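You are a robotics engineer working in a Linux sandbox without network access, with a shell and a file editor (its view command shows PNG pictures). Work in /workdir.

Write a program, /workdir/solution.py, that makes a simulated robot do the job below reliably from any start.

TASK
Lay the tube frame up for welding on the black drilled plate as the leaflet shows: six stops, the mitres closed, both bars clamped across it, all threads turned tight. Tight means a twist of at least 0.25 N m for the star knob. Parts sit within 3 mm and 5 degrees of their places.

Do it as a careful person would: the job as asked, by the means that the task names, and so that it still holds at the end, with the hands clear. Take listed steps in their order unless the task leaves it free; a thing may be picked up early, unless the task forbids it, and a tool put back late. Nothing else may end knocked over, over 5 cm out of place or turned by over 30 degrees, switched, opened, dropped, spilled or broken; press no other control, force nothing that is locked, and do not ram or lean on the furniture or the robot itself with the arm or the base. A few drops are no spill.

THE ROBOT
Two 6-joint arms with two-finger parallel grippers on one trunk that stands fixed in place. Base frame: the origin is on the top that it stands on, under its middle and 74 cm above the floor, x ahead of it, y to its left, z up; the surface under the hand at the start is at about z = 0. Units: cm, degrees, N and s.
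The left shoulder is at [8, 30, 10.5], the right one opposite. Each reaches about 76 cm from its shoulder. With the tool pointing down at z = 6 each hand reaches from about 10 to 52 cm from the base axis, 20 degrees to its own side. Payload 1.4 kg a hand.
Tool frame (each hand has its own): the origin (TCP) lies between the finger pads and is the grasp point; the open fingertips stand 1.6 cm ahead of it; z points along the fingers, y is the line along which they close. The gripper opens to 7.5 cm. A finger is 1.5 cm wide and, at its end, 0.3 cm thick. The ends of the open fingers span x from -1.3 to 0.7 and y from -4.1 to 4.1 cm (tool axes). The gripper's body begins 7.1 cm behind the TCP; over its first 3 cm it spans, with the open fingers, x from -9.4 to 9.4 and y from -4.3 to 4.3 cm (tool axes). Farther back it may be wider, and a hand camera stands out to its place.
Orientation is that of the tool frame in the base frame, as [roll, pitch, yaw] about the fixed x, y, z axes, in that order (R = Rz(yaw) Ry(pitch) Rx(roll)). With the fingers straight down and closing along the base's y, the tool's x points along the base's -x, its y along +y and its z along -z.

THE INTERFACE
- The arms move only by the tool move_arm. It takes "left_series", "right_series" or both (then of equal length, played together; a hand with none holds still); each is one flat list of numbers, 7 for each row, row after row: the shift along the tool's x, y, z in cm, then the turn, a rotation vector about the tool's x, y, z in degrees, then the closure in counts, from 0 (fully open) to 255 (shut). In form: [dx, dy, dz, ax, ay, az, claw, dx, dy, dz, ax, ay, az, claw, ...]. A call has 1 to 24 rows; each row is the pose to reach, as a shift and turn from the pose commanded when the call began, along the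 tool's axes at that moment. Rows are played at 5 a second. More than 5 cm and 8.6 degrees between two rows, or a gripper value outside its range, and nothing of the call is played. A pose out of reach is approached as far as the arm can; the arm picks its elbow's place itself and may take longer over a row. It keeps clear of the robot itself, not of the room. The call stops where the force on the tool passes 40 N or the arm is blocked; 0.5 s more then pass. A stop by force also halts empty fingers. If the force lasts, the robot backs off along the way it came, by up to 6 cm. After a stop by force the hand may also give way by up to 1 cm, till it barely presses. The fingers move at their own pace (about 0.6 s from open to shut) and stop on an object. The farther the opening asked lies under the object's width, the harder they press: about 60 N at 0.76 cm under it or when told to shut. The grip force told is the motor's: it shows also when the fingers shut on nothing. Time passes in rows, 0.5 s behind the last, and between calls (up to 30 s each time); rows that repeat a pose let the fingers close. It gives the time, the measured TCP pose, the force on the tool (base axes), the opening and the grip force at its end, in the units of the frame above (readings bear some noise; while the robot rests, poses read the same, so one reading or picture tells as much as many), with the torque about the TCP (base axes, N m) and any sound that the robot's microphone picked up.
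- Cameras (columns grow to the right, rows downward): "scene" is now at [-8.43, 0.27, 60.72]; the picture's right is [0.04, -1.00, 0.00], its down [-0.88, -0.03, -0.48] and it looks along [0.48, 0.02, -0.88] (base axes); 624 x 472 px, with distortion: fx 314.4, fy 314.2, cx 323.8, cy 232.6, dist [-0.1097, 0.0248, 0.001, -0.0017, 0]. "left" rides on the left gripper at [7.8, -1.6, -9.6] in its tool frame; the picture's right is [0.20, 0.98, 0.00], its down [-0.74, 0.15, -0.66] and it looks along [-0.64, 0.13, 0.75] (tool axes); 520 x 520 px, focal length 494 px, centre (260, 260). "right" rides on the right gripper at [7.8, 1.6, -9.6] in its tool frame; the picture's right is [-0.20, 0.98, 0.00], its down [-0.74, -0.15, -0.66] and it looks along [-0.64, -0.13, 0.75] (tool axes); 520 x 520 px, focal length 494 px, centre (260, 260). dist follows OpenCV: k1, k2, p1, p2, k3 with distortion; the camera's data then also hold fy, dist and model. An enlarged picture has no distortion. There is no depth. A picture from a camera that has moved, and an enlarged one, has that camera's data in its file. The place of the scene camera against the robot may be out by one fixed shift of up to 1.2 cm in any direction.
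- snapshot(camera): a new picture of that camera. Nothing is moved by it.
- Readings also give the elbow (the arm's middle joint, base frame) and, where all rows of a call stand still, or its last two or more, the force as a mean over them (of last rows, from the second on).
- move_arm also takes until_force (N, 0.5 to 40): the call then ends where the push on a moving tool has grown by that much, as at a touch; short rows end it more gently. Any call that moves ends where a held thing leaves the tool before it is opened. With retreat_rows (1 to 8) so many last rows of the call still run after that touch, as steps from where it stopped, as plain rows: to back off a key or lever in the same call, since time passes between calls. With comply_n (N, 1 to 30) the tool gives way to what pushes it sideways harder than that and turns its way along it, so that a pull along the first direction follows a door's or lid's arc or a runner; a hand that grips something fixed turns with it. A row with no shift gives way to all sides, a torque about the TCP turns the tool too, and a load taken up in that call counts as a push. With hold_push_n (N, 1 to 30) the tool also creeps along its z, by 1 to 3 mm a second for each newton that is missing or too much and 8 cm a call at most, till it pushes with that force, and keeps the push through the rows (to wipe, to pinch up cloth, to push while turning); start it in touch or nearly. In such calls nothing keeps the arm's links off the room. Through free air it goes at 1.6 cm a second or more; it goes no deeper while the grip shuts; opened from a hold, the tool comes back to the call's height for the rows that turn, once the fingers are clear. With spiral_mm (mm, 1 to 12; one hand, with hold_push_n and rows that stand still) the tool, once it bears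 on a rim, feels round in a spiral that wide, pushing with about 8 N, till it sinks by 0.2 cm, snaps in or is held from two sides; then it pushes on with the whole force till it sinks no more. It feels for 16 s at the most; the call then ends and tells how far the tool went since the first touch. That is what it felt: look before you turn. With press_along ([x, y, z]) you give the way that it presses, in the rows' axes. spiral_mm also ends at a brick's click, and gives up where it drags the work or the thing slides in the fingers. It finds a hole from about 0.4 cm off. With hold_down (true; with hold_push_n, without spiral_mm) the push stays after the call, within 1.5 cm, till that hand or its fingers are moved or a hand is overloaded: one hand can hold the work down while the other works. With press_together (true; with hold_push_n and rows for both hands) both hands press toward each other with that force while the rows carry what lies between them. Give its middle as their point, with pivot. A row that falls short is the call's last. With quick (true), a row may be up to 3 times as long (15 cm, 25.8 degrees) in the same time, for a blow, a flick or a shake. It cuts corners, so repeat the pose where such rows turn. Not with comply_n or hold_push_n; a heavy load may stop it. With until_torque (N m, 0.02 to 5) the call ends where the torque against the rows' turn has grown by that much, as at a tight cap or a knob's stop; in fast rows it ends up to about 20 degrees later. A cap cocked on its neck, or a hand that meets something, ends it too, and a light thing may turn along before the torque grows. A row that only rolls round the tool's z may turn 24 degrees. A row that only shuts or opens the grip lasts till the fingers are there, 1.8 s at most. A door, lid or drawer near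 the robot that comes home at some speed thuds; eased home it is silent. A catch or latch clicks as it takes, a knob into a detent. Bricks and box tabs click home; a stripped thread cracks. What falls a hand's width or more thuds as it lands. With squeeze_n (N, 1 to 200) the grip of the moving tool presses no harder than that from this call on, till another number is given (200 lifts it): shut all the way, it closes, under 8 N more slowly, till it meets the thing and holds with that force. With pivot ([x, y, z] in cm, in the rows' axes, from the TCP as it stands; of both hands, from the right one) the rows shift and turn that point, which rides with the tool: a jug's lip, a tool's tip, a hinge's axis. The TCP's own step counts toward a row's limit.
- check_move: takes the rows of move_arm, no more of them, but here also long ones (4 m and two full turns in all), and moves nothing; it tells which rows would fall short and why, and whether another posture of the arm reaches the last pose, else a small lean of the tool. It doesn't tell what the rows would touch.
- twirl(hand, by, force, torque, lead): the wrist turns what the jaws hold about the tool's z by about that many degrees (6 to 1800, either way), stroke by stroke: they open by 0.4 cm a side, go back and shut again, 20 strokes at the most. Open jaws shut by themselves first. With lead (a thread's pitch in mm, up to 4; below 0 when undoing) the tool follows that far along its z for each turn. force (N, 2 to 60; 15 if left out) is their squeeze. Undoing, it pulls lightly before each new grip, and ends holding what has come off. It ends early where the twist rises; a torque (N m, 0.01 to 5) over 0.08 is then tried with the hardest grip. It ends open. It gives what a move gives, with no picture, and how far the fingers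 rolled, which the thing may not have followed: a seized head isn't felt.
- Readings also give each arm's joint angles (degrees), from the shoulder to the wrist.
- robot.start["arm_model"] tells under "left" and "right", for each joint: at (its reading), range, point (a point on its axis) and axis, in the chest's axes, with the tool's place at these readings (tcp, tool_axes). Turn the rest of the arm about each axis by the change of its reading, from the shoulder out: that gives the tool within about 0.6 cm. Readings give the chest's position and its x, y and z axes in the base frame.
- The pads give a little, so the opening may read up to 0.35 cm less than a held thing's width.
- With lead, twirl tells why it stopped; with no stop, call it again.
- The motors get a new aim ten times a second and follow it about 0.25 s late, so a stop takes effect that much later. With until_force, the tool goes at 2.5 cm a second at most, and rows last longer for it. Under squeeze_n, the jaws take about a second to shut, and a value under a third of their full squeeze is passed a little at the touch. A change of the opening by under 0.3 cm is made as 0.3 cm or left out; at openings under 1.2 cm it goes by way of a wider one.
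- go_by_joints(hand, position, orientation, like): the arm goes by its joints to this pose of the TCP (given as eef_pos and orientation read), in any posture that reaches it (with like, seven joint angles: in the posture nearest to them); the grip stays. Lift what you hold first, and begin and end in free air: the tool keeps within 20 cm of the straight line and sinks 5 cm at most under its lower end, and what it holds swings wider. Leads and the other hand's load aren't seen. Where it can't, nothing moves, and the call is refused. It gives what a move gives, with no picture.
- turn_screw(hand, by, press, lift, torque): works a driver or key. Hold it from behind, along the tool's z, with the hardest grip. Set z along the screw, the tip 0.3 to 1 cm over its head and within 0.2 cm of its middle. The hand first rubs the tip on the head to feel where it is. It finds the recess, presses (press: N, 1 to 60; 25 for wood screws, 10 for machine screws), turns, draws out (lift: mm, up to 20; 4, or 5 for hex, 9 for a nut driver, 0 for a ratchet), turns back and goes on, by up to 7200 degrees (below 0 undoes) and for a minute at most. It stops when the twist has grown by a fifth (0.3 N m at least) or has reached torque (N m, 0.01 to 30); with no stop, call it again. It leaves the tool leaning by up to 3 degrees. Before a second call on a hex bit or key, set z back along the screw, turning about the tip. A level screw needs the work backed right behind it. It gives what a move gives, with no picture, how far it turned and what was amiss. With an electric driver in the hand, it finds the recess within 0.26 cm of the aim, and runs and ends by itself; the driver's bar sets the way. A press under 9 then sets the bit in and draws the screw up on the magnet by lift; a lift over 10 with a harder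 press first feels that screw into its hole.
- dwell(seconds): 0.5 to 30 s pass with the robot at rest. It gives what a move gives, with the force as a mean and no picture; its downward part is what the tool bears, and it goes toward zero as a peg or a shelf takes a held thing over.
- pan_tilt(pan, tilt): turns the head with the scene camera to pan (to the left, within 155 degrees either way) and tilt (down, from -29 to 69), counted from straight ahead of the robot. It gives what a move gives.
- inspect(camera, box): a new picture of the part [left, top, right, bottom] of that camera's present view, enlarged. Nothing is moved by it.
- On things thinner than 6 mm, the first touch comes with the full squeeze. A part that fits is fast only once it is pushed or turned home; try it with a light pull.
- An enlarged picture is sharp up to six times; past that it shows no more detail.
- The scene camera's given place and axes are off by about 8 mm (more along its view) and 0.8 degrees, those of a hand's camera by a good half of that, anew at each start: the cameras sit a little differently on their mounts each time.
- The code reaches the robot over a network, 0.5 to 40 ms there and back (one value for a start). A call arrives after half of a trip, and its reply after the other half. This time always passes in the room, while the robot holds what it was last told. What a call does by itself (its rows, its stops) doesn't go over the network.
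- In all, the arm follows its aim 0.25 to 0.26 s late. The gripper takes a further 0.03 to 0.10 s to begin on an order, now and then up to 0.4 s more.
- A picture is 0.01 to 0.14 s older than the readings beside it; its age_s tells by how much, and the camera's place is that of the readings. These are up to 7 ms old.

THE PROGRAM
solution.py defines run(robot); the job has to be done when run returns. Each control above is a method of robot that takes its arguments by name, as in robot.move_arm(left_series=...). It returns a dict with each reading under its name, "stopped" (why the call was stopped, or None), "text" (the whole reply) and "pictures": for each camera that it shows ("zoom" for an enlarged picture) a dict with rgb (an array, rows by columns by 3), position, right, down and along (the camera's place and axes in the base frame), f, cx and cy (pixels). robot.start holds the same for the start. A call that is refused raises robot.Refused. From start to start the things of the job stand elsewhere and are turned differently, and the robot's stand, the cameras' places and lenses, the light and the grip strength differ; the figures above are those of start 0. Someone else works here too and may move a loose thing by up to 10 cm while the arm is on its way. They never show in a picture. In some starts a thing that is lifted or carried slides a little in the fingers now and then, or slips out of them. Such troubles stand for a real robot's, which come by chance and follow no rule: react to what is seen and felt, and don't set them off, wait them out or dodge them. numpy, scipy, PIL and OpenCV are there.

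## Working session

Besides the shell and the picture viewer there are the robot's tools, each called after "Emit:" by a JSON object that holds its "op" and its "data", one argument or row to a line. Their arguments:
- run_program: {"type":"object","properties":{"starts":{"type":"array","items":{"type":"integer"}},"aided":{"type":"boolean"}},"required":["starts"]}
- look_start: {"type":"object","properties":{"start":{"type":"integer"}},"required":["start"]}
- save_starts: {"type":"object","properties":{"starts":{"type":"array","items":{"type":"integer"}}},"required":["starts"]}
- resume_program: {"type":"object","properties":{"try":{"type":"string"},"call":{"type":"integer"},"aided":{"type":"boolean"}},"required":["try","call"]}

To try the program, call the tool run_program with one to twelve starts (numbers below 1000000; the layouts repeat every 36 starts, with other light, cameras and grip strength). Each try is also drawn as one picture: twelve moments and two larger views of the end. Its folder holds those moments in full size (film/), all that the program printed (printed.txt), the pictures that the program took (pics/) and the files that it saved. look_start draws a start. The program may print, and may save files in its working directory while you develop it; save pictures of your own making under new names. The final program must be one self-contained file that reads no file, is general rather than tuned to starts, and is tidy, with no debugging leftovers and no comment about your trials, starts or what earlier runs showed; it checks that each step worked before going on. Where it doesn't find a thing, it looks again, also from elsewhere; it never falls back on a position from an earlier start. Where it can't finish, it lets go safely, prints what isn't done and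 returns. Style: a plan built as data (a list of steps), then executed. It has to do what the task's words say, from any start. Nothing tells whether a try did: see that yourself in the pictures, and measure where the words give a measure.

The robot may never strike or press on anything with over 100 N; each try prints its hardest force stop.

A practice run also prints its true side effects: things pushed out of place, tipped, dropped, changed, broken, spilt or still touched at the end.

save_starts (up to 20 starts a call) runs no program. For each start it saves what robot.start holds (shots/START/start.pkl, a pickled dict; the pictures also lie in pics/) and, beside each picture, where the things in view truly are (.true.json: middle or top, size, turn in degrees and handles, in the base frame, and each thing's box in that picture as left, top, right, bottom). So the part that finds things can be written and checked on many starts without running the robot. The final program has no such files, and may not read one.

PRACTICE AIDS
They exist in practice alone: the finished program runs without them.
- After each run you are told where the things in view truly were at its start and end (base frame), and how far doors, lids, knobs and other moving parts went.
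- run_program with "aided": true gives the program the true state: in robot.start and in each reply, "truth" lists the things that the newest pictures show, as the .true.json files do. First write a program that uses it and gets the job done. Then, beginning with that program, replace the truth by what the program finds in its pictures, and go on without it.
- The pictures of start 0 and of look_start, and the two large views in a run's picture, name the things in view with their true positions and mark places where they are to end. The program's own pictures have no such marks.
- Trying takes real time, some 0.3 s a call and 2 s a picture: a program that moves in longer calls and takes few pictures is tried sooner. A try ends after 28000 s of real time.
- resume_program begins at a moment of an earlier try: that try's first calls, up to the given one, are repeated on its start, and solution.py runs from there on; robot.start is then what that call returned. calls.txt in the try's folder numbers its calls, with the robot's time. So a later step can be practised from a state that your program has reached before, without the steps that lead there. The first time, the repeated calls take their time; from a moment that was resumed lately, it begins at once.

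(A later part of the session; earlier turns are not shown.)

Emit:
{"op": "run_program", "data": {
  "starts": [123,126,129,133,134,135,137,138,140,141,142,143],
  "aided": true
}}

```text
start 123: the program crashed; ended at 1740 s after 1201 calls; force stops 0; side effects: none; picture: runs/045_start123/film.png
truly, at the start (base frame, cm): stop pin middle [20.7, 3.7, 2.7], turned 44.0 degrees; stop pin middle [44.7, 2.3, 2.7], turned -158.0 degrees; stop pin middle [14.2, 9.1, 2.7], turned -140.0 degrees; stop pin middle [17.1, -13.8, 2.7], turned 94.0 degrees; stop pin middle [20.0, -2.1, 2.7], turned 131.0 degrees; stop pin middle [36.7, 0.6, 2.7], turned 64.0 degrees; long mitred tube middle [15.5, 45.1, 1.3], turned -1.0 degrees; long mitred tube middle [33.2, 50.9, 1.3], turned -4.0 degrees; short mitred tube middle [42.1, 66.1, 1.3], turned 103.0 degrees; short mitred tube middle [26.6, 66.5, 1.3], turned -144.0 degrees; orange clamp bar middle [26.0, -22.2, 0.7], turned -10.0 degrees; orange clamp bar middle [50.6, -21.0, 0.7], turned 87.0 degrees; star knob middle [44.3, -7.5, 1.5], turned 64.0 degrees; star knob middle [52.3, -14.9, 1.5], turned -30.0 degrees; frame leaflet middle [65.2, 15.4, 13.3], turned -87.0 degrees
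truly, at the end (base frame, cm): stop pin middle [34.5, 6.0, 5.0], turned -92.0 degrees; stop pin middle [24.5, 11.0, 5.0], turned -58.0 degrees; stop pin middle [44.5, 31.0, 5.0], turned -155.0 degrees; stop pin middle [24.5, 31.0, 5.0], turned 139.0 degrees; stop pin middle [44.5, 11.0, 5.0], turned 24.0 degrees; stop pin middle [34.5, 36.0, 5.0], turned 109.0 degrees; long mitred tube middle [37.9, 55.9, 1.3], turned 0.0 degrees; long mitred tube middle [41.9, 21.0, 5.8], turned 91.0 degrees; short mitred tube middle [27.0, 16.8, 5.8], turned -92.0 degrees; short mitred tube middle [34.2, 33.2, 5.8], turned -179.0 degrees; orange clamp bar middle [26.0, -22.2, 0.7], turned -10.0 degrees; orange clamp bar middle [50.6, -21.0, 0.7], turned 87.0 degrees; star knob middle [44.3, -7.5, 1.5], turned 64.0 degrees; star knob middle [52.3, -14.9, 1.5], turned -30.0 degrees
stage 9
While trying to lay the short tubes: the short tube does not go down between its stop and the mitres
While trying to lay the short tubes: the short tube does not go down between its stop and the mitres
While trying to lay the short tubes: the short tube does not go down between its stop and the mitres
While trying to lay the short tubes: the short tube does not go down between its stop and the mitres
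While trying to lay the short tubes: the short tube does not go down between its stop and the mitres
While trying to lay the short tubes: the short tube does not go down between its stop and the mitres
While trying to lay the short tubes: the short tube sticks on its way down
solution.py:724: RuntimeWarning: Mean of empty slice.
  return points[shown], pixels, unit(ahead - pixels)[:, ::-1] * (1, -1), shown.mean()
  ret = ret.dtype.type(ret / rcount)
While trying to lay the short tubes: the short tube does not go down between its stop and the mitres
While trying to lay the short tubes: a short tube does not get to its place
2457s cpu 252 [('insp', 139, 178, 0), ('go_b', 5, 14, 0), ('move', 779, 1639, 5294), ('snap', 236, 232, 0), ('chec', 42, 7, 126)]
call limit

start 126: the program crashed; ended at 813 s after 429 calls; force stops 0; side effects: none; picture: runs/045_start126/film.png
truly, at the start (base frame, cm): stop pin middle [12.1, -3.6, 2.7], turned -102.0 degrees; stop pin middle [21.0, -23.2, 2.7], turned 134.0 degrees; stop pin middle [31.8, -18.3, 2.7], turned -90.0 degrees; stop pin middle [15.8, -15.2, 1.2], turned 126.0 degrees; stop pin middle [51.6, -29.1, 2.7], turned 81.0 degrees; long mitred tube middle [34.5, 26.3, 1.3], turned 176.0 degrees; long mitred tube middle [36.0, 31.5, 1.3], turned 1.0 degrees; short mitred tube middle [27.6, 37.8, 1.3], turned -172.0 degrees; orange clamp bar middle [25.2, -37.4, 0.7], turned -80.0 degrees; orange clamp bar middle [44.7, -26.8, 0.7], turned 174.0 degrees; star knob middle [55.6, -37.1, 1.5], turned -4.0 degrees; frame leaflet middle [64.5, 10.2, 13.3], turned -90.0 degrees
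truly, at the end (base frame, cm): stop pin middle [24.5, 11.0, 5.0], turned -62.0 degrees; stop pin middle [24.5, -9.0, 5.0], turned 146.0 degrees; stop pin middle [34.5, -14.0, 5.0], turned -169.0 degrees; stop pin middle [44.5, -9.0, 5.0], turned 137.0 degrees; stop pin middle [44.5, 11.0, 5.0], turned -11.0 degrees; stop pin middle [34.5, 16.0, 5.0], turned -29.0 degrees; long mitred tube middle [42.1, 1.0, 5.8], turned 90.0 degrees; long mitred tube middle [27.1, 0.6, 5.8], turned -90.0 degrees; short mitred tube middle [27.6, 37.8, 1.3], turned -172.0 degrees; short mitred tube middle [31.0, 49.1, 1.3], turned -153.0 degrees; orange clamp bar middle [25.2, -37.4, 0.7], turned -80.0 degrees; orange clamp bar middle [44.7, -26.8, 0.7], turned 174.0 degrees; star knob middle [27.5, -43.9, 1.5], turned 178.0 degrees; star knob middle [55.6, -37.1, 1.5], turned -4.0 degrees
stage 7
While trying to set the six stops: the right arm was stopped: stopped in row 4 (right hand): the held thing left the tool; the commanded pose is now the measured one
While trying to lay the long tubes: a long tube is not where it was
1247s cpu 152 [('insp', 76, 100, 0), ('go_b', 4, 12, 0), ('move', 254, 705, 2552), ('snap', 83, 116, 0), ('chec', 12, 2, 36)]
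Traceback (most recent call last):
  File "solution.py", line 2747, in run
    def run(robot): guarded(_run,Proxy(robot))
                    ~~~~~~~^^^^^^^^^^^^^^^^^^^
  File "solution.py", line 2694, in guarded
    try: return f(*a)
                ~^^^^
  File "solution.py", line 2740, in _run
    b.use(None); view=b.head.panorama(); b.head.register(view,FINE_DOUBT); _rec(robot,b,'before',view,PIN); b.take_stock(view)
                                                                           ~~~~^^^^^^^^^^^^^^^^^^^^^^^^^^^
  File "solution.py", line 2711, in _rec
    cv2.imwrite(f'drop_{n}.png',view.rgb[...,::-1]); v=pickle.loads(pickle.dumps(view)); v.rgb=None; v.__dict__.pop('table',None)
                                                                    ~~~~~~~~~~~~^^^^^^
_pickle.PicklingError: Can't pickle <class '<run_path>.View'>: import of module '<run_path>' failed

start 129: the program crashed; ended at 938 s after 559 calls; force stops 0; side effects: none; picture: runs/045_start129/film.png
truly, at the start (base frame, cm): stop pin middle [14.4, -48.1, 2.7], turned -89.0 degrees; stop pin middle [23.5, -38.3, 2.7], turned -52.0 degrees; stop pin middle [17.3, -21.4, 2.7], turned 29.0 degrees; stop pin middle [50.7, -36.0, 2.7], turned 17.0 degrees; stop pin middle [44.3, -66.2, 2.7], turned 39.0 degrees; long mitred tube middle [47.4, 5.7, 1.3], turned 1.0 degrees; long mitred tube middle [27.6, 12.1, 1.3], turned 0.0 degrees; short mitred tube middle [38.2, 16.8, 1.3], turned -1.0 degrees; short mitred tube middle [40.5, 32.5, 1.3], turned 84.0 degrees; orange clamp bar middle [34.0, -53.7, 0.7], turned -82.0 degrees; orange clamp bar middle [15.2, -60.5, 0.7], turned 94.0 degrees; star knob middle [51.4, -41.7, 1.5], turned 115.0 degrees; star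 knob middle [44.1, -47.4, 1.5], turned 172.0 degrees
truly, at the end (base frame, cm): stop pin middle [44.5, -9.0, 5.0], turned -11.0 degrees; stop pin middle [44.5, -29.0, 5.0], turned 143.0 degrees; stop pin middle [34.5, -4.0, 5.0], turned 11.0 degrees; stop pin middle [34.5, -34.0, 5.0], turned 92.0 degrees; stop pin middle [24.5, -9.0, 5.0], turned 99.0 degrees; stop pin middle [24.5, -29.0, 5.0], turned -88.0 degrees; long mitred tube middle [42.1, -18.9, 5.8], turned 90.0 degrees; long mitred tube middle [26.9, -19.0, 5.8], turned -90.0 degrees; short mitred tube middle [34.6, -31.3, 5.8], turned 0.0 degrees; short mitred tube middle [34.5, -6.7, 5.8], turned -179.0 degrees; orange clamp bar middle [34.0, -53.7, 0.7], turned -82.0 degrees; orange clamp bar middle [15.2, -60.5, 0.7], turned 94.0 degrees; star knob middle [51.4, -41.7, 1.5], turned 115.0 degrees; star knob middle [44.1, -47.4, 1.5], turned 172.0 degrees
stage 9
While trying to lay the long tubes: the fingers do not get round the long tube
While trying to lay the short tubes: a short tube is not where it was
1434s cpu 144 [('insp', 117, 156, 0), ('go_b', 2, 14, 0), ('move', 324, 864, 3093), ('snap', 103, 125, 0), ('chec', 13, 2, 39)]
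Traceback (most recent call last):
  File "solution.py", line 2747, in run
    def run(robot): guarded(_run,Proxy(robot))
                    ~~~~~~~^^^^^^^^^^^^^^^^^^^
  File "solution.py", line 2694, in guarded
    try: return f(*a)
                ~^^^^
  File "solution.py", line 2740, in _run
    b.use(None); view=b.head.panorama(); b.head.register(view,FINE_DOUBT); _rec(robot,b,'before',view,PIN); b.take_stock(view)
                                                                           ~~~~^^^^^^^^^^^^^^^^^^^^^^^^^^^
  File "solution.py", line 2711, in _rec
    cv2.imwrite(f'drop_{n}.png',view.rgb[...,::-1]); v=pickle.loads(pickle.dumps(view)); v.rgb=None; v.__dict__.pop('table',None)
                                                                    ~~~~~~~~~~~~^^^^^^
_pickle.PicklingError: Can't pickle <class '<run_path>.View'>: import of module '<run_path>' failed

start 133: the program crashed; ended at 1146 s after 583 calls; force stops 0; side effects: none; picture: runs/045_start133/film.png
truly, at the start (base frame, cm): stop pin middle [49.0, -49.1, 2.7], turned -74.0 degrees; stop pin middle [20.6, -39.0, 2.7], turned 56.0 degrees; stop pin middle [13.7, -31.5, 2.7], turned 136.0 degrees; stop pin middle [18.1, -54.2, 2.7], turned -165.0 degrees; stop pin middle [16.2, -23.6, 2.7], turned -120.0 degrees; stop pin middle [51.8, -74.4, 2.7], turned -8.0 degrees; long mitred tube middle [25.1, -8.0, 1.3], turned 18.0 degrees; long mitred tube middle [31.3, 2.4, 1.3], turned -6.0 degrees; short mitred tube middle [20.0, 10.6, 1.3], turned -1.0 degrees; short mitred tube middle [25.3, 22.7, 1.3], turned 68.0 degrees; orange clamp bar middle [34.0, -67.6, 0.7], turned -90.0 degrees; orange clamp bar middle [32.0, -72.9, 0.7], turned -98.0 degrees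; star knob middle [20.8, -80.1, 1.5], turned -145.0 degrees; star knob middle [42.2, -58.3, 1.5], turned 14.0 degrees
truly, at the end (base frame, cm): stop pin middle [24.5, -39.0, 5.0], turned 22.0 degrees; stop pin middle [44.5, -39.0, 5.0], turned -91.0 degrees; stop pin middle [34.5, -44.0, 5.0], turned 80.0 degrees; stop pin middle [44.5, -19.0, 5.0], turned -90.0 degrees; stop pin middle [34.5, -14.0, 5.0], turned -130.0 degrees; stop pin middle [24.5, -19.0, 5.0], turned 40.0 degrees; long mitred tube middle [25.1, -8.0, 1.3], turned 18.0 degrees; long mitred tube middle [31.3, 2.4, 1.3], turned -6.0 degrees; short mitred tube middle [20.0, 10.6, 1.3], turned -1.0 degrees; short mitred tube middle [25.3, 22.7, 1.3], turned 68.0 degrees; orange clamp bar middle [34.0, -67.6, 0.7], turned -90.0 degrees; orange clamp bar middle [32.0, -72.9, 0.7], turned -98.0 degrees; star knob middle [20.8, -80.1, 1.5], turned -145.0 degrees; star knob middle [42.2, -58.3, 1.5], turned 14.0 degrees
a pose is out of the left arm's reach
While trying to set the six stops: a pose is out of the left arm's reach
While trying to set the six stops: a pose is out of the left arm's reach
While trying to set the six stops: a pose is out of the left arm's reach
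While trying to set the six stops: a pose is out of the left arm's reach
While trying to set the six stops: a pose is out of the left arm's reach
While trying to set the six stops: a pose is out of the left arm's reach
While trying to set the six stops: a pose is out of the left arm's reach
While trying to set the six stops: a pose is out of the left arm's reach
While trying to set the six stops: a pose is out of the left arm's reach
While trying to set the six stops: a pose is out of the left arm's reach
While trying to set the six stops: a pose is out of the left arm's reach
While trying to set the six stops: a pose is out of the left arm's reach
While trying to set the six stops: a pose is out of the left arm's reach
While trying to set the six stops: a pose is out of the left arm's reach
While trying to set the six stops: a pose is out of the left arm's reach
While trying to set the six stops: a stop pin is not where it was
While trying to set the six stops: a stop pin is not where it was
1721s cpu 331 [('insp', 106, 115, 0), ('go_b', 6, 15, 0), ('move', 341, 947, 3152), ('snap', 113, 139, 0), ('chec', 17, 3, 51)]
Traceback (most recent call last):
  File "solution.py", line 2747, in run
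    def run(robot): guarded(_run,Proxy(robot))
                    ~~~~~~~^^^^^^^^^^^^^^^^^^^
  File "solution.py", line 2694, in guarded
    try: return f(*a)
                ~^^^^
  File "solution.py", line 2740, in _run
    b.use(None); view=b.head.panorama(); b.head.register(view,FINE_DOUBT); _rec(robot,b,'before',view,PIN); b.take_stock(view)
                                                                           ~~~~^^^^^^^^^^^^^^^^^^^^^^^^^^^
  File "solution.py", line 2711, in _rec
    cv2.imwrite(f'drop_{n}.png',view.rgb[...,::-1]); v=pickle.loads(pickle.dumps(view)); v.rgb=None; v.__dict__.pop('table',None)
                                                                    ~~~~~~~~~~~~^^^^^^
_pickle.PicklingError: Can't pickle <class '<run_path>.View'>: import of module '<run_path>' failed

start 134: the program crashed; ended at 1048 s after 557 calls; force stops 0; side effects: none; picture: runs/045_start134/film.png
truly, at the start (base frame, cm): stop pin middle [42.2, -11.4, 2.7], turned -137.0 degrees; stop pin middle [49.9, -8.6, 2.7], turned -37.0 degrees; stop pin middle [13.2, -23.8, 2.7], turned 149.0 degrees; stop pin middle [15.1, -15.5, 2.7], turned -167.0 degrees; stop pin middle [56.4, -30.5, 2.7], turned -90.0 degrees; stop pin middle [17.0, -1.0, 2.7], turned -20.0 degrees; long mitred tube middle [31.5, 33.6, 1.3], turned 0.0 degrees; long mitred tube middle [41.7, 42.2, 1.3], turned -4.0 degrees; short mitred tube middle [36.4, 62.2, 1.3], turned -4.0 degrees; orange clamp bar middle [36.6, -25.2, 0.7], turned -94.0 degrees; orange clamp bar middle [23.2, -36.5, 0.7], turned -79.0 degrees; star knob middle [45.6, -33.2, 1.5], turned -164.0 degrees; star knob middle [37.5, -31.5, 1.5], turned 81.0 degrees; frame leaflet middle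 [63.9, 11.2, 13.3], turned -87.0 degrees
truly, at the end (base frame, cm): stop pin middle [24.5, 1.0, 5.0], turned -79.0 degrees; stop pin middle [34.5, -4.0, 5.0], turned 41.0 degrees; stop pin middle [44.5, 21.0, 5.0], turned -11.0 degrees; stop pin middle [34.5, 26.0, 5.0], turned 164.0 degrees; stop pin middle [44.5, 1.0, 5.0], turned -14.0 degrees; stop pin middle [24.5, 21.0, 5.0], turned 37.0 degrees; long mitred tube middle [26.9, 10.7, 5.8], turned -90.0 degrees; long mitred tube middle [42.1, 11.0, 5.8], turned 90.0 degrees; short mitred tube middle [34.6, -1.4, 5.8], turned 0.0 degrees; short mitred tube middle [34.4, 23.2, 5.8], turned -180.0 degrees; orange clamp bar middle [36.6, -25.2, 0.7], turned -94.0 degrees; orange clamp bar middle [23.2, -36.5, 0.7], turned -79.0 degrees; star knob middle [45.6, -33.2, 1.5], turned -164.0 degrees; star knob middle [37.5, -31.5, 1.5], turned 81.0 degrees
stage 9
While trying to lay the long tubes: a long tube is not where it was
1558s cpu 182 [('insp', 87, 109, 0), ('go_b', 2, 15, 0), ('move', 343, 941, 3344), ('snap', 111, 136, 0), ('chec', 14, 3, 42)]
Traceback (most recent call last):
  File "solution.py", line 2747, in run
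    def run(robot): guarded(_run,Proxy(robot))
                    ~~~~~~~^^^^^^^^^^^^^^^^^^^
  File "solution.py", line 2694, in guarded
    try: return f(*a)
                ~^^^^
  File "solution.py", line 2740, in _run
    b.use(None); view=b.head.panorama(); b.head.register(view,FINE_DOUBT); _rec(robot,b,'before',view,PIN); b.take_stock(view)
                                                                           ~~~~^^^^^^^^^^^^^^^^^^^^^^^^^^^
  File "solution.py", line 2711, in _rec
    cv2.imwrite(f'drop_{n}.png',view.rgb[...,::-1]); v=pickle.loads(pickle.dumps(view)); v.rgb=None; v.__dict__.pop('table',None)
                                                                    ~~~~~~~~~~~~^^^^^^
_pickle.PicklingError: Can't pickle <class '<run_path>.View'>: import of module '<run_path>' failed

start 135: the program crashed; ended at 832 s after 468 calls; force stops 0; side effects: none; picture: runs/045_start135/film.png
truly, at the start (base frame, cm): stop pin middle [35.8, -59.1, 2.7], turned 16.0 degrees; stop pin middle [20.3, -34.5, 2.7], turned -73.0 degrees; stop pin middle [44.5, -47.7, 2.7], turned -34.0 degrees; stop pin middle [32.3, -65.7, 2.7], turned -133.0 degrees; stop pin middle [57.3, -48.0, 2.7], turned 3.0 degrees; stop pin middle [17.6, -44.0, 2.7], turned -124.0 degrees; long mitred tube middle [28.9, 3.4, 1.3], turned 16.0 degrees; long mitred tube middle [35.6, 11.5, 1.3], turned -1.0 degrees; short mitred tube middle [42.0, 18.5, 1.3], turned -1.0 degrees; short mitred tube middle [29.3, 27.9, 1.3], turned 32.0 degrees; orange clamp bar middle [32.1, -53.5, 0.7], turned -90.0 degrees; orange clamp bar middle [17.2, -64.2, 0.7], turned 69.0 degrees; star knob middle [48.2, -60.4, 1.5], turned -33.0 degrees; star knob middle [13.2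, -52.1, 1.5], turned 36.0 degrees
truly, at the end (base frame, cm): stop pin middle [24.5, -29.0, 5.0], turned 162.0 degrees; stop pin middle [44.5, -9.0, 5.0], turned -164.0 degrees; stop pin middle [34.5, -34.0, 5.0], turned 27.0 degrees; stop pin middle [24.5, -9.0, 5.0], turned -74.0 degrees; stop pin middle [44.5, -29.0, 5.0], turned 41.0 degrees; stop pin middle [34.5, -4.0, 5.0], turned -168.0 degrees; long mitred tube middle [26.9, -19.0, 5.8], turned -90.0 degrees; long mitred tube middle [42.1, -18.8, 5.8], turned 90.0 degrees; short mitred tube middle [34.4, -6.7, 5.8], turned 180.0 degrees; short mitred tube middle [34.6, -31.2, 5.8], turned 0.0 degrees; orange clamp bar middle [32.1, -53.5, 0.7], turned -90.0 degrees; orange clamp bar middle [17.2, -64.2, 0.7], turned 69.0 degrees; star knob middle [48.2, -60.4, 1.5], turned -33.0 degrees; star knob middle [13.2, -52.1, 1.5], turned 36.0 degrees
stage 9
1269s cpu 121 [('insp', 67, 99, 0), ('go_b', 2, 11, 0), ('move', 288, 772, 2755), ('snap', 98, 122, 0), ('chec', 13, 2, 39)]
Traceback (most recent call last):
  File "solution.py", line 2747, in run
    def run(robot): guarded(_run,Proxy(robot))
                    ~~~~~~~^^^^^^^^^^^^^^^^^^^
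  File "solution.py", line 2694, in guarded
    try: return f(*a)
                ~^^^^
  File "solution.py", line 2740, in _run
    b.use(None); view=b.head.panorama(); b.head.register(view,FINE_DOUBT); _rec(robot,b,'before',view,PIN); b.take_stock(view)
                                                                           ~~~~^^^^^^^^^^^^^^^^^^^^^^^^^^^
  File "solution.py", line 2711, in _rec
    cv2.imwrite(f'drop_{n}.png',view.rgb[...,::-1]); v=pickle.loads(pickle.dumps(view)); v.rgb=None; v.__dict__.pop('table',None)
                                                                    ~~~~~~~~~~~~^^^^^^
_pickle.PicklingError: Can't pickle <class '<run_path>.View'>: import of module '<run_path>' failed

start 137: the program crashed; ended at 870 s after 535 calls; force stops 0; side effects: none; picture: runs/045_start137/film.png
truly, at the start (base frame, cm): stop pin middle [19.9, -42.8, 2.7], turned -97.0 degrees; stop pin middle [30.0, -58.3, 2.7], turned 165.0 degrees; stop pin middle [41.3, -27.8, 2.7], turned -25.0 degrees; stop pin middle [51.5, -54.2, 2.7], turned 161.0 degrees; stop pin middle [16.1, -31.5, 2.7], turned 92.0 degrees; stop pin middle [56.5, -44.8, 2.7], turned 99.0 degrees; long mitred tube middle [41.8, 14.9, 1.3], turned 1.0 degrees; long mitred tube middle [47.3, 22.3, 1.3], turned -1.0 degrees; short mitred tube middle [22.7, 24.8, 1.3], turned -34.0 degrees; short mitred tube middle [39.5, 42.6, 1.3], turned 100.0 degrees; orange clamp bar middle [40.1, -43.5, 0.7], turned -75.0 degrees; orange clamp bar middle [32.8, -50.3, 0.7], turned -91.0 degrees; star knob middle [17.7, -6.8, 1.5], turned -12.0 degrees; star knob middle [37.3, -58.5, 1.5], turned -73.0 degrees
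truly, at the end (base frame, cm): stop pin middle [24.5, -19.0, 5.0], turned 79.0 degrees; stop pin middle [24.5, 1.0, 5.0], turned -169.0 degrees; stop pin middle [34.5, -24.0, 5.0], turned -174.0 degrees; stop pin middle [34.5, 6.0, 5.0], turned -153.0 degrees; stop pin middle [44.5, 1.0, 5.0], turned 54.0 degrees; stop pin middle [44.5, -19.0, 5.0], turned -164.0 degrees; long mitred tube middle [42.1, -9.1, 5.8], turned 90.0 degrees; long mitred tube middle [26.9, -9.0, 5.8], turned -90.0 degrees; short mitred tube middle [34.3, -21.3, 5.8], turned 1.0 degrees; short mitred tube middle [34.5, 3.3, 5.8], turned -180.0 degrees; orange clamp bar middle [40.1, -43.5, 0.7], turned -75.0 degrees; orange clamp bar middle [32.8, -50.3, 0.7], turned -91.0 degrees; star knob middle [17.7, -6.8, 1.5], turned -12.0 degrees; star knob middle [37.3, -58.5, 1.5], turned -73.0 degrees
stage 9
While trying to lay the short tubes: the short tube is not seen to lie where it was put
1385s cpu 120 [('insp', 102, 146, 0), ('go_b', 3, 11, 0), ('move', 316, 840, 2803), ('snap', 99, 130, 0), ('chec', 15, 3, 45)]
Traceback (most recent call last):
  File "solution.py", line 2747, in run
    def run(robot): guarded(_run,Proxy(robot))
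                    ~~~~~~~^^^^^^^^^^^^^^^^^^^
  File "solution.py", line 2694, in guarded
    try: return f(*a)
                ~^^^^
  File "solution.py", line 2740, in _run
    b.use(None); view=b.head.panorama(); b.head.register(view,FINE_DOUBT); _rec(robot,b,'before',view,PIN); b.take_stock(view)
                                                                           ~~~~^^^^^^^^^^^^^^^^^^^^^^^^^^^
  File "solution.py", line 2711, in _rec
    cv2.imwrite(f'drop_{n}.png',view.rgb[...,::-1]); v=pickle.loads(pickle.dumps(view)); v.rgb=None; v.__dict__.pop('table',None)
                                                                    ~~~~~~~~~~~~^^^^^^
_pickle.PicklingError: Can't pickle <class '<run_path>.View'>: import of module '<run_path>' failed

start 138: the program crashed; ended at 1938 s after 963 calls; force stops 0; side effects: none; picture: runs/045_start138/film.png
truly, at the start (base frame, cm): stop pin middle [33.8, -8.6, 2.7], turned -105.0 degrees; stop pin middle [38.7, -11.7, 2.7], turned 13.0 degrees; stop pin middle [15.3, 4.8, 2.7], turned 46.0 degrees; stop pin middle [45.2, -18.4, 1.2], turned 88.0 degrees; stop pin middle [12.1, -0.7, 2.7], turned 42.0 degrees; stop pin middle [16.1, -9.8, 2.7], turned -52.0 degrees; long mitred tube middle [38.6, 40.2, 1.3], turned 1.0 degrees; long mitred tube middle [19.6, 46.9, 1.3], turned -176.0 degrees; short mitred tube middle [34.8, 66.4, 1.3], turned 156.0 degrees; short mitred tube middle [30.4, 55.0, 1.3], turned -159.0 degrees; orange clamp bar middle [28.3, -25.3, 0.7], turned -82.0 degrees; orange clamp bar middle [24.9, -38.1, 0.7], turned 31.0 degrees; star knob middle [47.9, -35.4, 1.5], turned -5.0 degrees; star knob middle [52.4, -26.4, 1.5], turned 22.0 degrees; frame leaflet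 middle [60.5, 13.4, 13.3], turned -86.0 degrees
truly, at the end (base frame, cm): stop pin middle [44.5, 21.0, 5.0], turned -133.0 degrees; stop pin middle [44.5, 1.0, 5.0], turned 73.0 degrees; stop pin middle [24.5, 1.0, 5.0], turned 10.0 degrees; stop pin middle [34.5, 26.0, 5.0], turned -2.0 degrees; stop pin middle [34.5, -4.0, 5.0], turned 116.0 degrees; stop pin middle [24.5, 21.0, 5.0], turned -7.0 degrees; long mitred tube middle [27.0, 10.9, 5.8], turned -90.0 degrees; long mitred tube middle [42.1, 10.8, 5.8], turned 90.0 degrees; short mitred tube middle [34.8, 66.4, 1.3], turned 156.0 degrees; short mitred tube middle [30.4, 55.0, 1.3], turned -159.0 degrees; orange clamp bar middle [28.3, -25.3, 0.7], turned -82.0 degrees; orange clamp bar middle [24.9, -38.1, 0.7], turned 31.0 degrees; star knob middle [47.9, -35.4, 1.5], turned -5.0 degrees; star knob middle [52.4, -26.4, 1.5], turned 22.0 degrees
stage 7
While trying to set the six stops: the right arm was stopped: stopped in row 12 (right hand): the held thing left the tool; the commanded pose is now the measured one
While trying to set the six stops: a stop pin is not where it was
2498s cpu 577 [('insp', 76, 72, 0), ('go_b', 4, 16, 0), ('move', 644, 1452, 4991), ('snap', 195, 210, 0), ('chec', 44, 7, 132)]
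Traceback (most recent call last):
  File "solution.py", line 2747, in run
    def run(robot): guarded(_run,Proxy(robot))
                    ~~~~~~~^^^^^^^^^^^^^^^^^^^
  File "solution.py", line 2694, in guarded
    try: return f(*a)
                ~^^^^
  File "solution.py", line 2740, in _run
    b.use(None); view=b.head.panorama(); b.head.register(view,FINE_DOUBT); _rec(robot,b,'before',view,PIN); b.take_stock(view)
                                                                           ~~~~^^^^^^^^^^^^^^^^^^^^^^^^^^^
  File "solution.py", line 2711, in _rec
    cv2.imwrite(f'drop_{n}.png',view.rgb[...,::-1]); v=pickle.loads(pickle.dumps(view)); v.rgb=None; v.__dict__.pop('table',None)
                                                                    ~~~~~~~~~~~~^^^^^^
_pickle.PicklingError: Can't pickle <class '<run_path>.View'>: import of module '<run_path>' failed

start 140: the program crashed; ended at 699 s after 406 calls; force stops 0; side effects: none; picture: runs/045_start140/film.png
truly, at the start (base frame, cm): stop pin middle [10.3, 15.8, 2.7], turned 102.0 degrees; stop pin middle [15.8, -9.5, 2.7], turned 116.0 degrees; stop pin middle [37.7, -19.4, 2.7], turned -13.0 degrees; stop pin middle [45.3, 6.1, 2.7], turned 113.0 degrees; stop pin middle [16.7, -30.1, 2.7], turned -70.0 degrees; stop pin middle [44.2, -13.9, 2.7], turned 35.0 degrees; long mitred tube middle [34.9, 32.1, 1.3], turned 0.0 degrees; long mitred tube middle [27.9, 37.9, 1.3], turned 1.0 degrees; short mitred tube middle [30.1, 42.5, 1.3], turned 0.0 degrees; short mitred tube middle [28.2, 53.0, 1.3], turned -10.0 degrees; orange clamp bar middle [29.5, -33.9, 0.7], turned 84.0 degrees; orange clamp bar middle [34.4, -45.9, 0.7], turned 99.0 degrees; star knob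 middle [44.8, -23.4, 1.5], turned 109.0 degrees; star knob middle [44.7, -37.1, 1.5], turned 35.0 degrees; frame leaflet middle [59.2, 3.5, 13.3], turned -87.0 degrees
truly, at the end (base frame, cm): stop pin middle [39.5, -4.0, 5.0], turned -108.0 degrees; stop pin middle [29.5, 21.0, 5.0], turned -153.0 degrees; stop pin middle [19.5, -4.0, 5.0], turned 23.0 degrees; stop pin middle [39.5, 16.0, 5.0], turned 39.0 degrees; stop pin middle [29.5, -9.0, 5.0], turned 109.0 degrees; stop pin middle [19.5, 16.0, 5.0], turned 79.0 degrees; long mitred tube middle [21.9, 6.1, 5.8], turned -90.0 degrees; long mitred tube middle [37.1, 6.0, 5.8], turned 90.0 degrees; short mitred tube middle [29.4, -6.2, 5.8], turned 0.0 degrees; short mitred tube middle [29.5, 18.4, 5.8], turned 180.0 degrees; orange clamp bar middle [29.5, -33.9, 0.7], turned 84.0 degrees; orange clamp bar middle [34.4, -45.9, 0.7], turned 99.0 degrees; star knob middle [44.8, -23.4, 1.5], turned 109.0 degrees; star knob middle [44.7, -37.1, 1.5], turned 35.0 degrees
stage 9
1142s cpu 114 [('insp', 66, 88, 0), ('go_b', 2, 14, 0), ('move', 244, 671, 2254), ('snap', 84, 108, 0), ('chec', 10, 2, 30)]
Traceback (most recent call last):
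  File "solution.py", line 2747, in run
    def run(robot): guarded(_run,Proxy(robot))
                    ~~~~~~~^^^^^^^^^^^^^^^^^^^
  File "solution.py", line 2694, in guarded
    try: return f(*a)
                ~^^^^
  File "solution.py", line 2740, in _run
    b.use(None); view=b.head.panorama(); b.head.register(view,FINE_DOUBT); _rec(robot,b,'before',view,PIN); b.take_stock(view)
                                                                           ~~~~^^^^^^^^^^^^^^^^^^^^^^^^^^^
  File "solution.py", line 2711, in _rec
    cv2.imwrite(f'drop_{n}.png',view.rgb[...,::-1]); v=pickle.loads(pickle.dumps(view)); v.rgb=None; v.__dict__.pop('table',None)
                                                                    ~~~~~~~~~~~~^^^^^^
_pickle.PicklingError: Can't pickle <class '<run_path>.View'>: import of module '<run_path>' failed

start 141: the program crashed; ended at 231 s after 96 calls; force stops 0; side effects: none; picture: runs/045_start141/film.png
truly, at the start (base frame, cm): stop pin middle [2.1, -16.6, 2.7], turned -102.0 degrees; stop pin middle [46.2, -24.8, 2.7], turned 2.0 degrees; stop pin middle [52.7, -21.6, 2.7], turned 1.0 degrees; stop pin middle [50.6, -12.0, 2.7], turned -43.0 degrees; stop pin middle [48.8, -40.2, 2.7], turned -40.0 degrees; stop pin middle [15.7, -20.4, 2.7], turned -166.0 degrees; long mitred tube middle [37.2, 25.6, 1.3], turned -2.0 degrees; long mitred tube middle [37.5, 32.0, 1.3], turned 1.0 degrees; short mitred tube middle [27.9, 39.1, 1.3], turned 12.0 degrees; short mitred tube middle [47.0, 48.7, 1.3], turned -67.0 degrees; orange clamp bar middle [31.5, -35.2, 0.7], turned -89.0 degrees; orange clamp bar middle [30.7, -47.6, 0.7], turned 161.0 degrees; star knob middle [44.4, -34.6, 1.5], turned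 80.0 degrees; star knob middle [12.0, -13.6, 1.5], turned -122.0 degrees; frame leaflet middle [66.7, -1.6, 13.3], turned -88.0 degrees
truly, at the end (base frame, cm): stop pin middle [2.1, -16.6, 2.7], turned -102.0 degrees; stop pin middle [46.2, -24.8, 2.7], turned 2.0 degrees; stop pin middle [52.7, -21.6, 2.7], turned 1.0 degrees; stop pin middle [50.6, -12.0, 2.7], turned -43.0 degrees; stop pin middle [48.8, -40.2, 2.7], turned -40.0 degrees; stop pin middle [15.7, -20.4, 2.7], turned -166.0 degrees; long mitred tube middle [37.2, 25.6, 1.3], turned -2.0 degrees; long mitred tube middle [37.5, 32.0, 1.3], turned 1.0 degrees; short mitred tube middle [27.9, 39.1, 1.3], turned 12.0 degrees; short mitred tube middle [47.0, 48.7, 1.3], turned -67.0 degrees; orange clamp bar middle [31.5, -35.2, 0.7], turned -89.0 degrees; orange clamp bar middle [30.7, -47.6, 0.7], turned 161.0 degrees; star knob middle [44.4, -34.6, 1.5], turned 80.0 degrees; star knob middle [12.0, -13.6, 1.5], turned -122.0 degrees
stage 4
460s cpu 62 [('insp', 24, 33, 0), ('go_b', 2, 13, 0), ('move', 46, 169, 711), ('snap', 24, 41, 0)]
Traceback (most recent call last):
  File "solution.py", line 2747, in run
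    def run(robot): guarded(_run,Proxy(robot))
                    ~~~~~~~^^^^^^^^^^^^^^^^^^^
  File "solution.py", line 2694, in guarded
    try: return f(*a)
                ~^^^^
  File "solution.py", line 2740, in _run
    b.use(None); view=b.head.panorama(); b.head.register(view,FINE_DOUBT); _rec(robot,b,'before',view,PIN); b.take_stock(view)
                                                                           ~~~~^^^^^^^^^^^^^^^^^^^^^^^^^^^
  File "solution.py", line 2711, in _rec
    cv2.imwrite(f'drop_{n}.png',view.rgb[...,::-1]); v=pickle.loads(pickle.dumps(view)); v.rgb=None; v.__dict__.pop('table',None)
                                                                    ~~~~~~~~~~~~^^^^^^
_pickle.PicklingError: Can't pickle <class '<run_path>.View'>: import of module '<run_path>' failed

start 142: the program crashed; ended at 861 s after 506 calls; force stops 0; side effects: none; picture: runs/045_start142/film.png
truly, at the start (base frame, cm): stop pin middle [14.9, -75.4, 2.7], turned 24.0 degrees; stop pin middle [45.3, -56.9, 2.7], turned 8.0 degrees; stop pin middle [39.8, -50.5, 2.7], turned -68.0 degrees; stop pin middle [15.3, -65.2, 2.7], turned 130.0 degrees; stop pin middle [27.6, -76.1, 2.7], turned 20.0 degrees; stop pin middle [47.1, -70.2, 2.7], turned -179.0 degrees; long mitred tube middle [31.2, -6.7, 1.3], turned 7.0 degrees; long mitred tube middle [36.6, 1.5, 1.3], turned 1.0 degrees; short mitred tube middle [20.4, 12.9, 1.3], turned -177.0 degrees; short mitred tube middle [40.5, 13.7, 1.3], turned -13.0 degrees; orange clamp bar middle [29.9, -68.5, 0.7], turned 99.0 degrees; orange clamp bar middle [55.0, -54.5, 0.7], turned 35.0 degrees; star knob middle [38.5, -76.7, 1.5], turned -25.0 degrees; star knob middle [43.7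, -62.5, 1.5], turned -68.0 degrees
truly, at the end (base frame, cm): stop pin middle [34.5, -44.0, 5.0], turned 173.0 degrees; stop pin middle [24.5, -19.0, 5.0], turned 58.0 degrees; stop pin middle [44.5, -39.0, 5.0], turned -53.0 degrees; stop pin middle [24.5, -39.0, 5.0], turned -125.0 degrees; stop pin middle [34.5, -14.0, 5.0], turned 59.0 degrees; stop pin middle [44.5, -19.0, 5.0], turned 169.0 degrees; long mitred tube middle [26.9, -29.1, 5.8], turned -90.0 degrees; long mitred tube middle [42.1, -29.0, 5.8], turned 90.0 degrees; short mitred tube middle [34.5, -16.8, 5.8], turned -180.0 degrees; short mitred tube middle [34.5, -41.3, 5.8], turned 0.0 degrees; orange clamp bar middle [29.9, -68.5, 0.7], turned 99.0 degrees; orange clamp bar middle [55.0, -54.5, 0.7], turned 35.0 degrees; star knob middle [38.5, -76.7, 1.5], turned -25.0 degrees; star knob middle [43.7, -62.5, 1.5], turned -68.0 degrees
stage 9
1342s cpu 125 [('insp', 79, 106, 0), ('go_b', 2, 16, 0), ('move', 301, 809, 2825), ('snap', 111, 148, 0), ('chec', 13, 3, 39)]
Traceback (most recent call last):
  File "solution.py", line 2747, in run
    def run(robot): guarded(_run,Proxy(robot))
                    ~~~~~~~^^^^^^^^^^^^^^^^^^^
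  File "solution.py", line 2694, in guarded
    try: return f(*a)
                ~^^^^
  File "solution.py", line 2740, in _run
    b.use(None); view=b.head.panorama(); b.head.register(view,FINE_DOUBT); _rec(robot,b,'before',view,PIN); b.take_stock(view)
                                                                           ~~~~^^^^^^^^^^^^^^^^^^^^^^^^^^^
  File "solution.py", line 2711, in _rec
    cv2.imwrite(f'drop_{n}.png',view.rgb[...,::-1]); v=pickle.loads(pickle.dumps(view)); v.rgb=None; v.__dict__.pop('table',None)
                                                                    ~~~~~~~~~~~~^^^^^^
_pickle.PicklingError: Can't pickle <class '<run_path>.View'>: import of module '<run_path>' failed

start 143: the program crashed; ended at 257 s after 104 calls; force stops 0; side effects: none; picture: runs/045_start143/film.png
truly, at the start (base frame, cm): stop pin middle [20.6, -4.9, 2.7], turned -48.0 degrees; stop pin middle [34.1, -30.5, 2.7], turned 72.0 degrees; stop pin middle [14.2, -4.8, 2.7], turned 98.0 degrees; stop pin middle [29.6, -30.2, 2.7], turned -77.0 degrees; stop pin middle [12.3, -19.8, 2.7], turned -123.0 degrees; stop pin middle [9.6, -11.1, 2.7], turned -70.0 degrees; long mitred tube middle [37.1, 33.8, 1.3], turned 5.0 degrees; long mitred tube middle [38.8, 39.4, 1.3], turned 0.0 degrees; short mitred tube middle [21.1, 56.6, 1.3], turned 62.0 degrees; short mitred tube middle [48.5, 54.0, 1.3], turned 141.0 degrees; orange clamp bar middle [33.4, -23.7, 0.7], turned -85.0 degrees; orange clamp bar middle [53.3, -32.3, 0.7], turned 168.0 degrees; star knob middle [30.9, -41.1, 1.5], turned 4.0 degrees; star knob middle [45.5, -17.2, 1.5], turned -121.0 degrees; frame leaflet middle [65.8, 9.2, 13.3], turned -95.0 degrees
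truly, at the end (base frame, cm): stop pin middle [20.6, -4.9, 2.7], turned -48.0 degrees; stop pin middle [34.1, -30.5, 2.7], turned 72.0 degrees; stop pin middle [14.2, -4.8, 2.7], turned 98.0 degrees; stop pin middle [29.6, -30.2, 2.7], turned -77.0 degrees; stop pin middle [12.3, -19.8, 2.7], turned -123.0 degrees; stop pin middle [9.6, -11.1, 2.7], turned -70.0 degrees; long mitred tube middle [37.1, 33.8, 1.3], turned 5.0 degrees; long mitred tube middle [38.8, 39.4, 1.3], turned 0.0 degrees; short mitred tube middle [21.1, 56.6, 1.3], turned 62.0 degrees; short mitred tube middle [48.5, 54.0, 1.3], turned 141.0 degrees; orange clamp bar middle [33.4, -23.7, 0.7], turned -85.0 degrees; orange clamp bar middle [53.3, -32.3, 0.7], turned 168.0 degrees; star knob middle [30.9, -41.1, 1.5], turned 4.0 degrees; star knob middle [45.5, -17.2, 1.5], turned -121.0 degrees
stage 4
458s cpu 61 [('insp', 24, 26, 0), ('go_b', 2, 13, 0), ('move', 51, 191, 834), ('snap', 27, 44, 0)]
Traceback (most recent call last):
  File "solution.py", line 2747, in run
    def run(robot): guarded(_run,Proxy(robot))
                    ~~~~~~~^^^^^^^^^^^^^^^^^^^
  File "solution.py", line 2694, in guarded
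    try: return f(*a)
                ~^^^^
  File "solution.py", line 2740, in _run
    b.use(None); view=b.head.panorama(); b.head.register(view,FINE_DOUBT); _rec(robot,b,'before',view,PIN); b.take_stock(view)
                                                                           ~~~~^^^^^^^^^^^^^^^^^^^^^^^^^^^
  File "solution.py", line 2711, in _rec
    cv2.imwrite(f'drop_{n}.png',view.rgb[...,::-1]); v=pickle.loads(pickle.dumps(view)); v.rgb=None; v.__dict__.pop('table',None)
                                                                    ~~~~~~~~~~~~^^^^^^
_pickle.PicklingError: Can't pickle <class '<run_path>.View'>: import of module '<run_path>' failed
```

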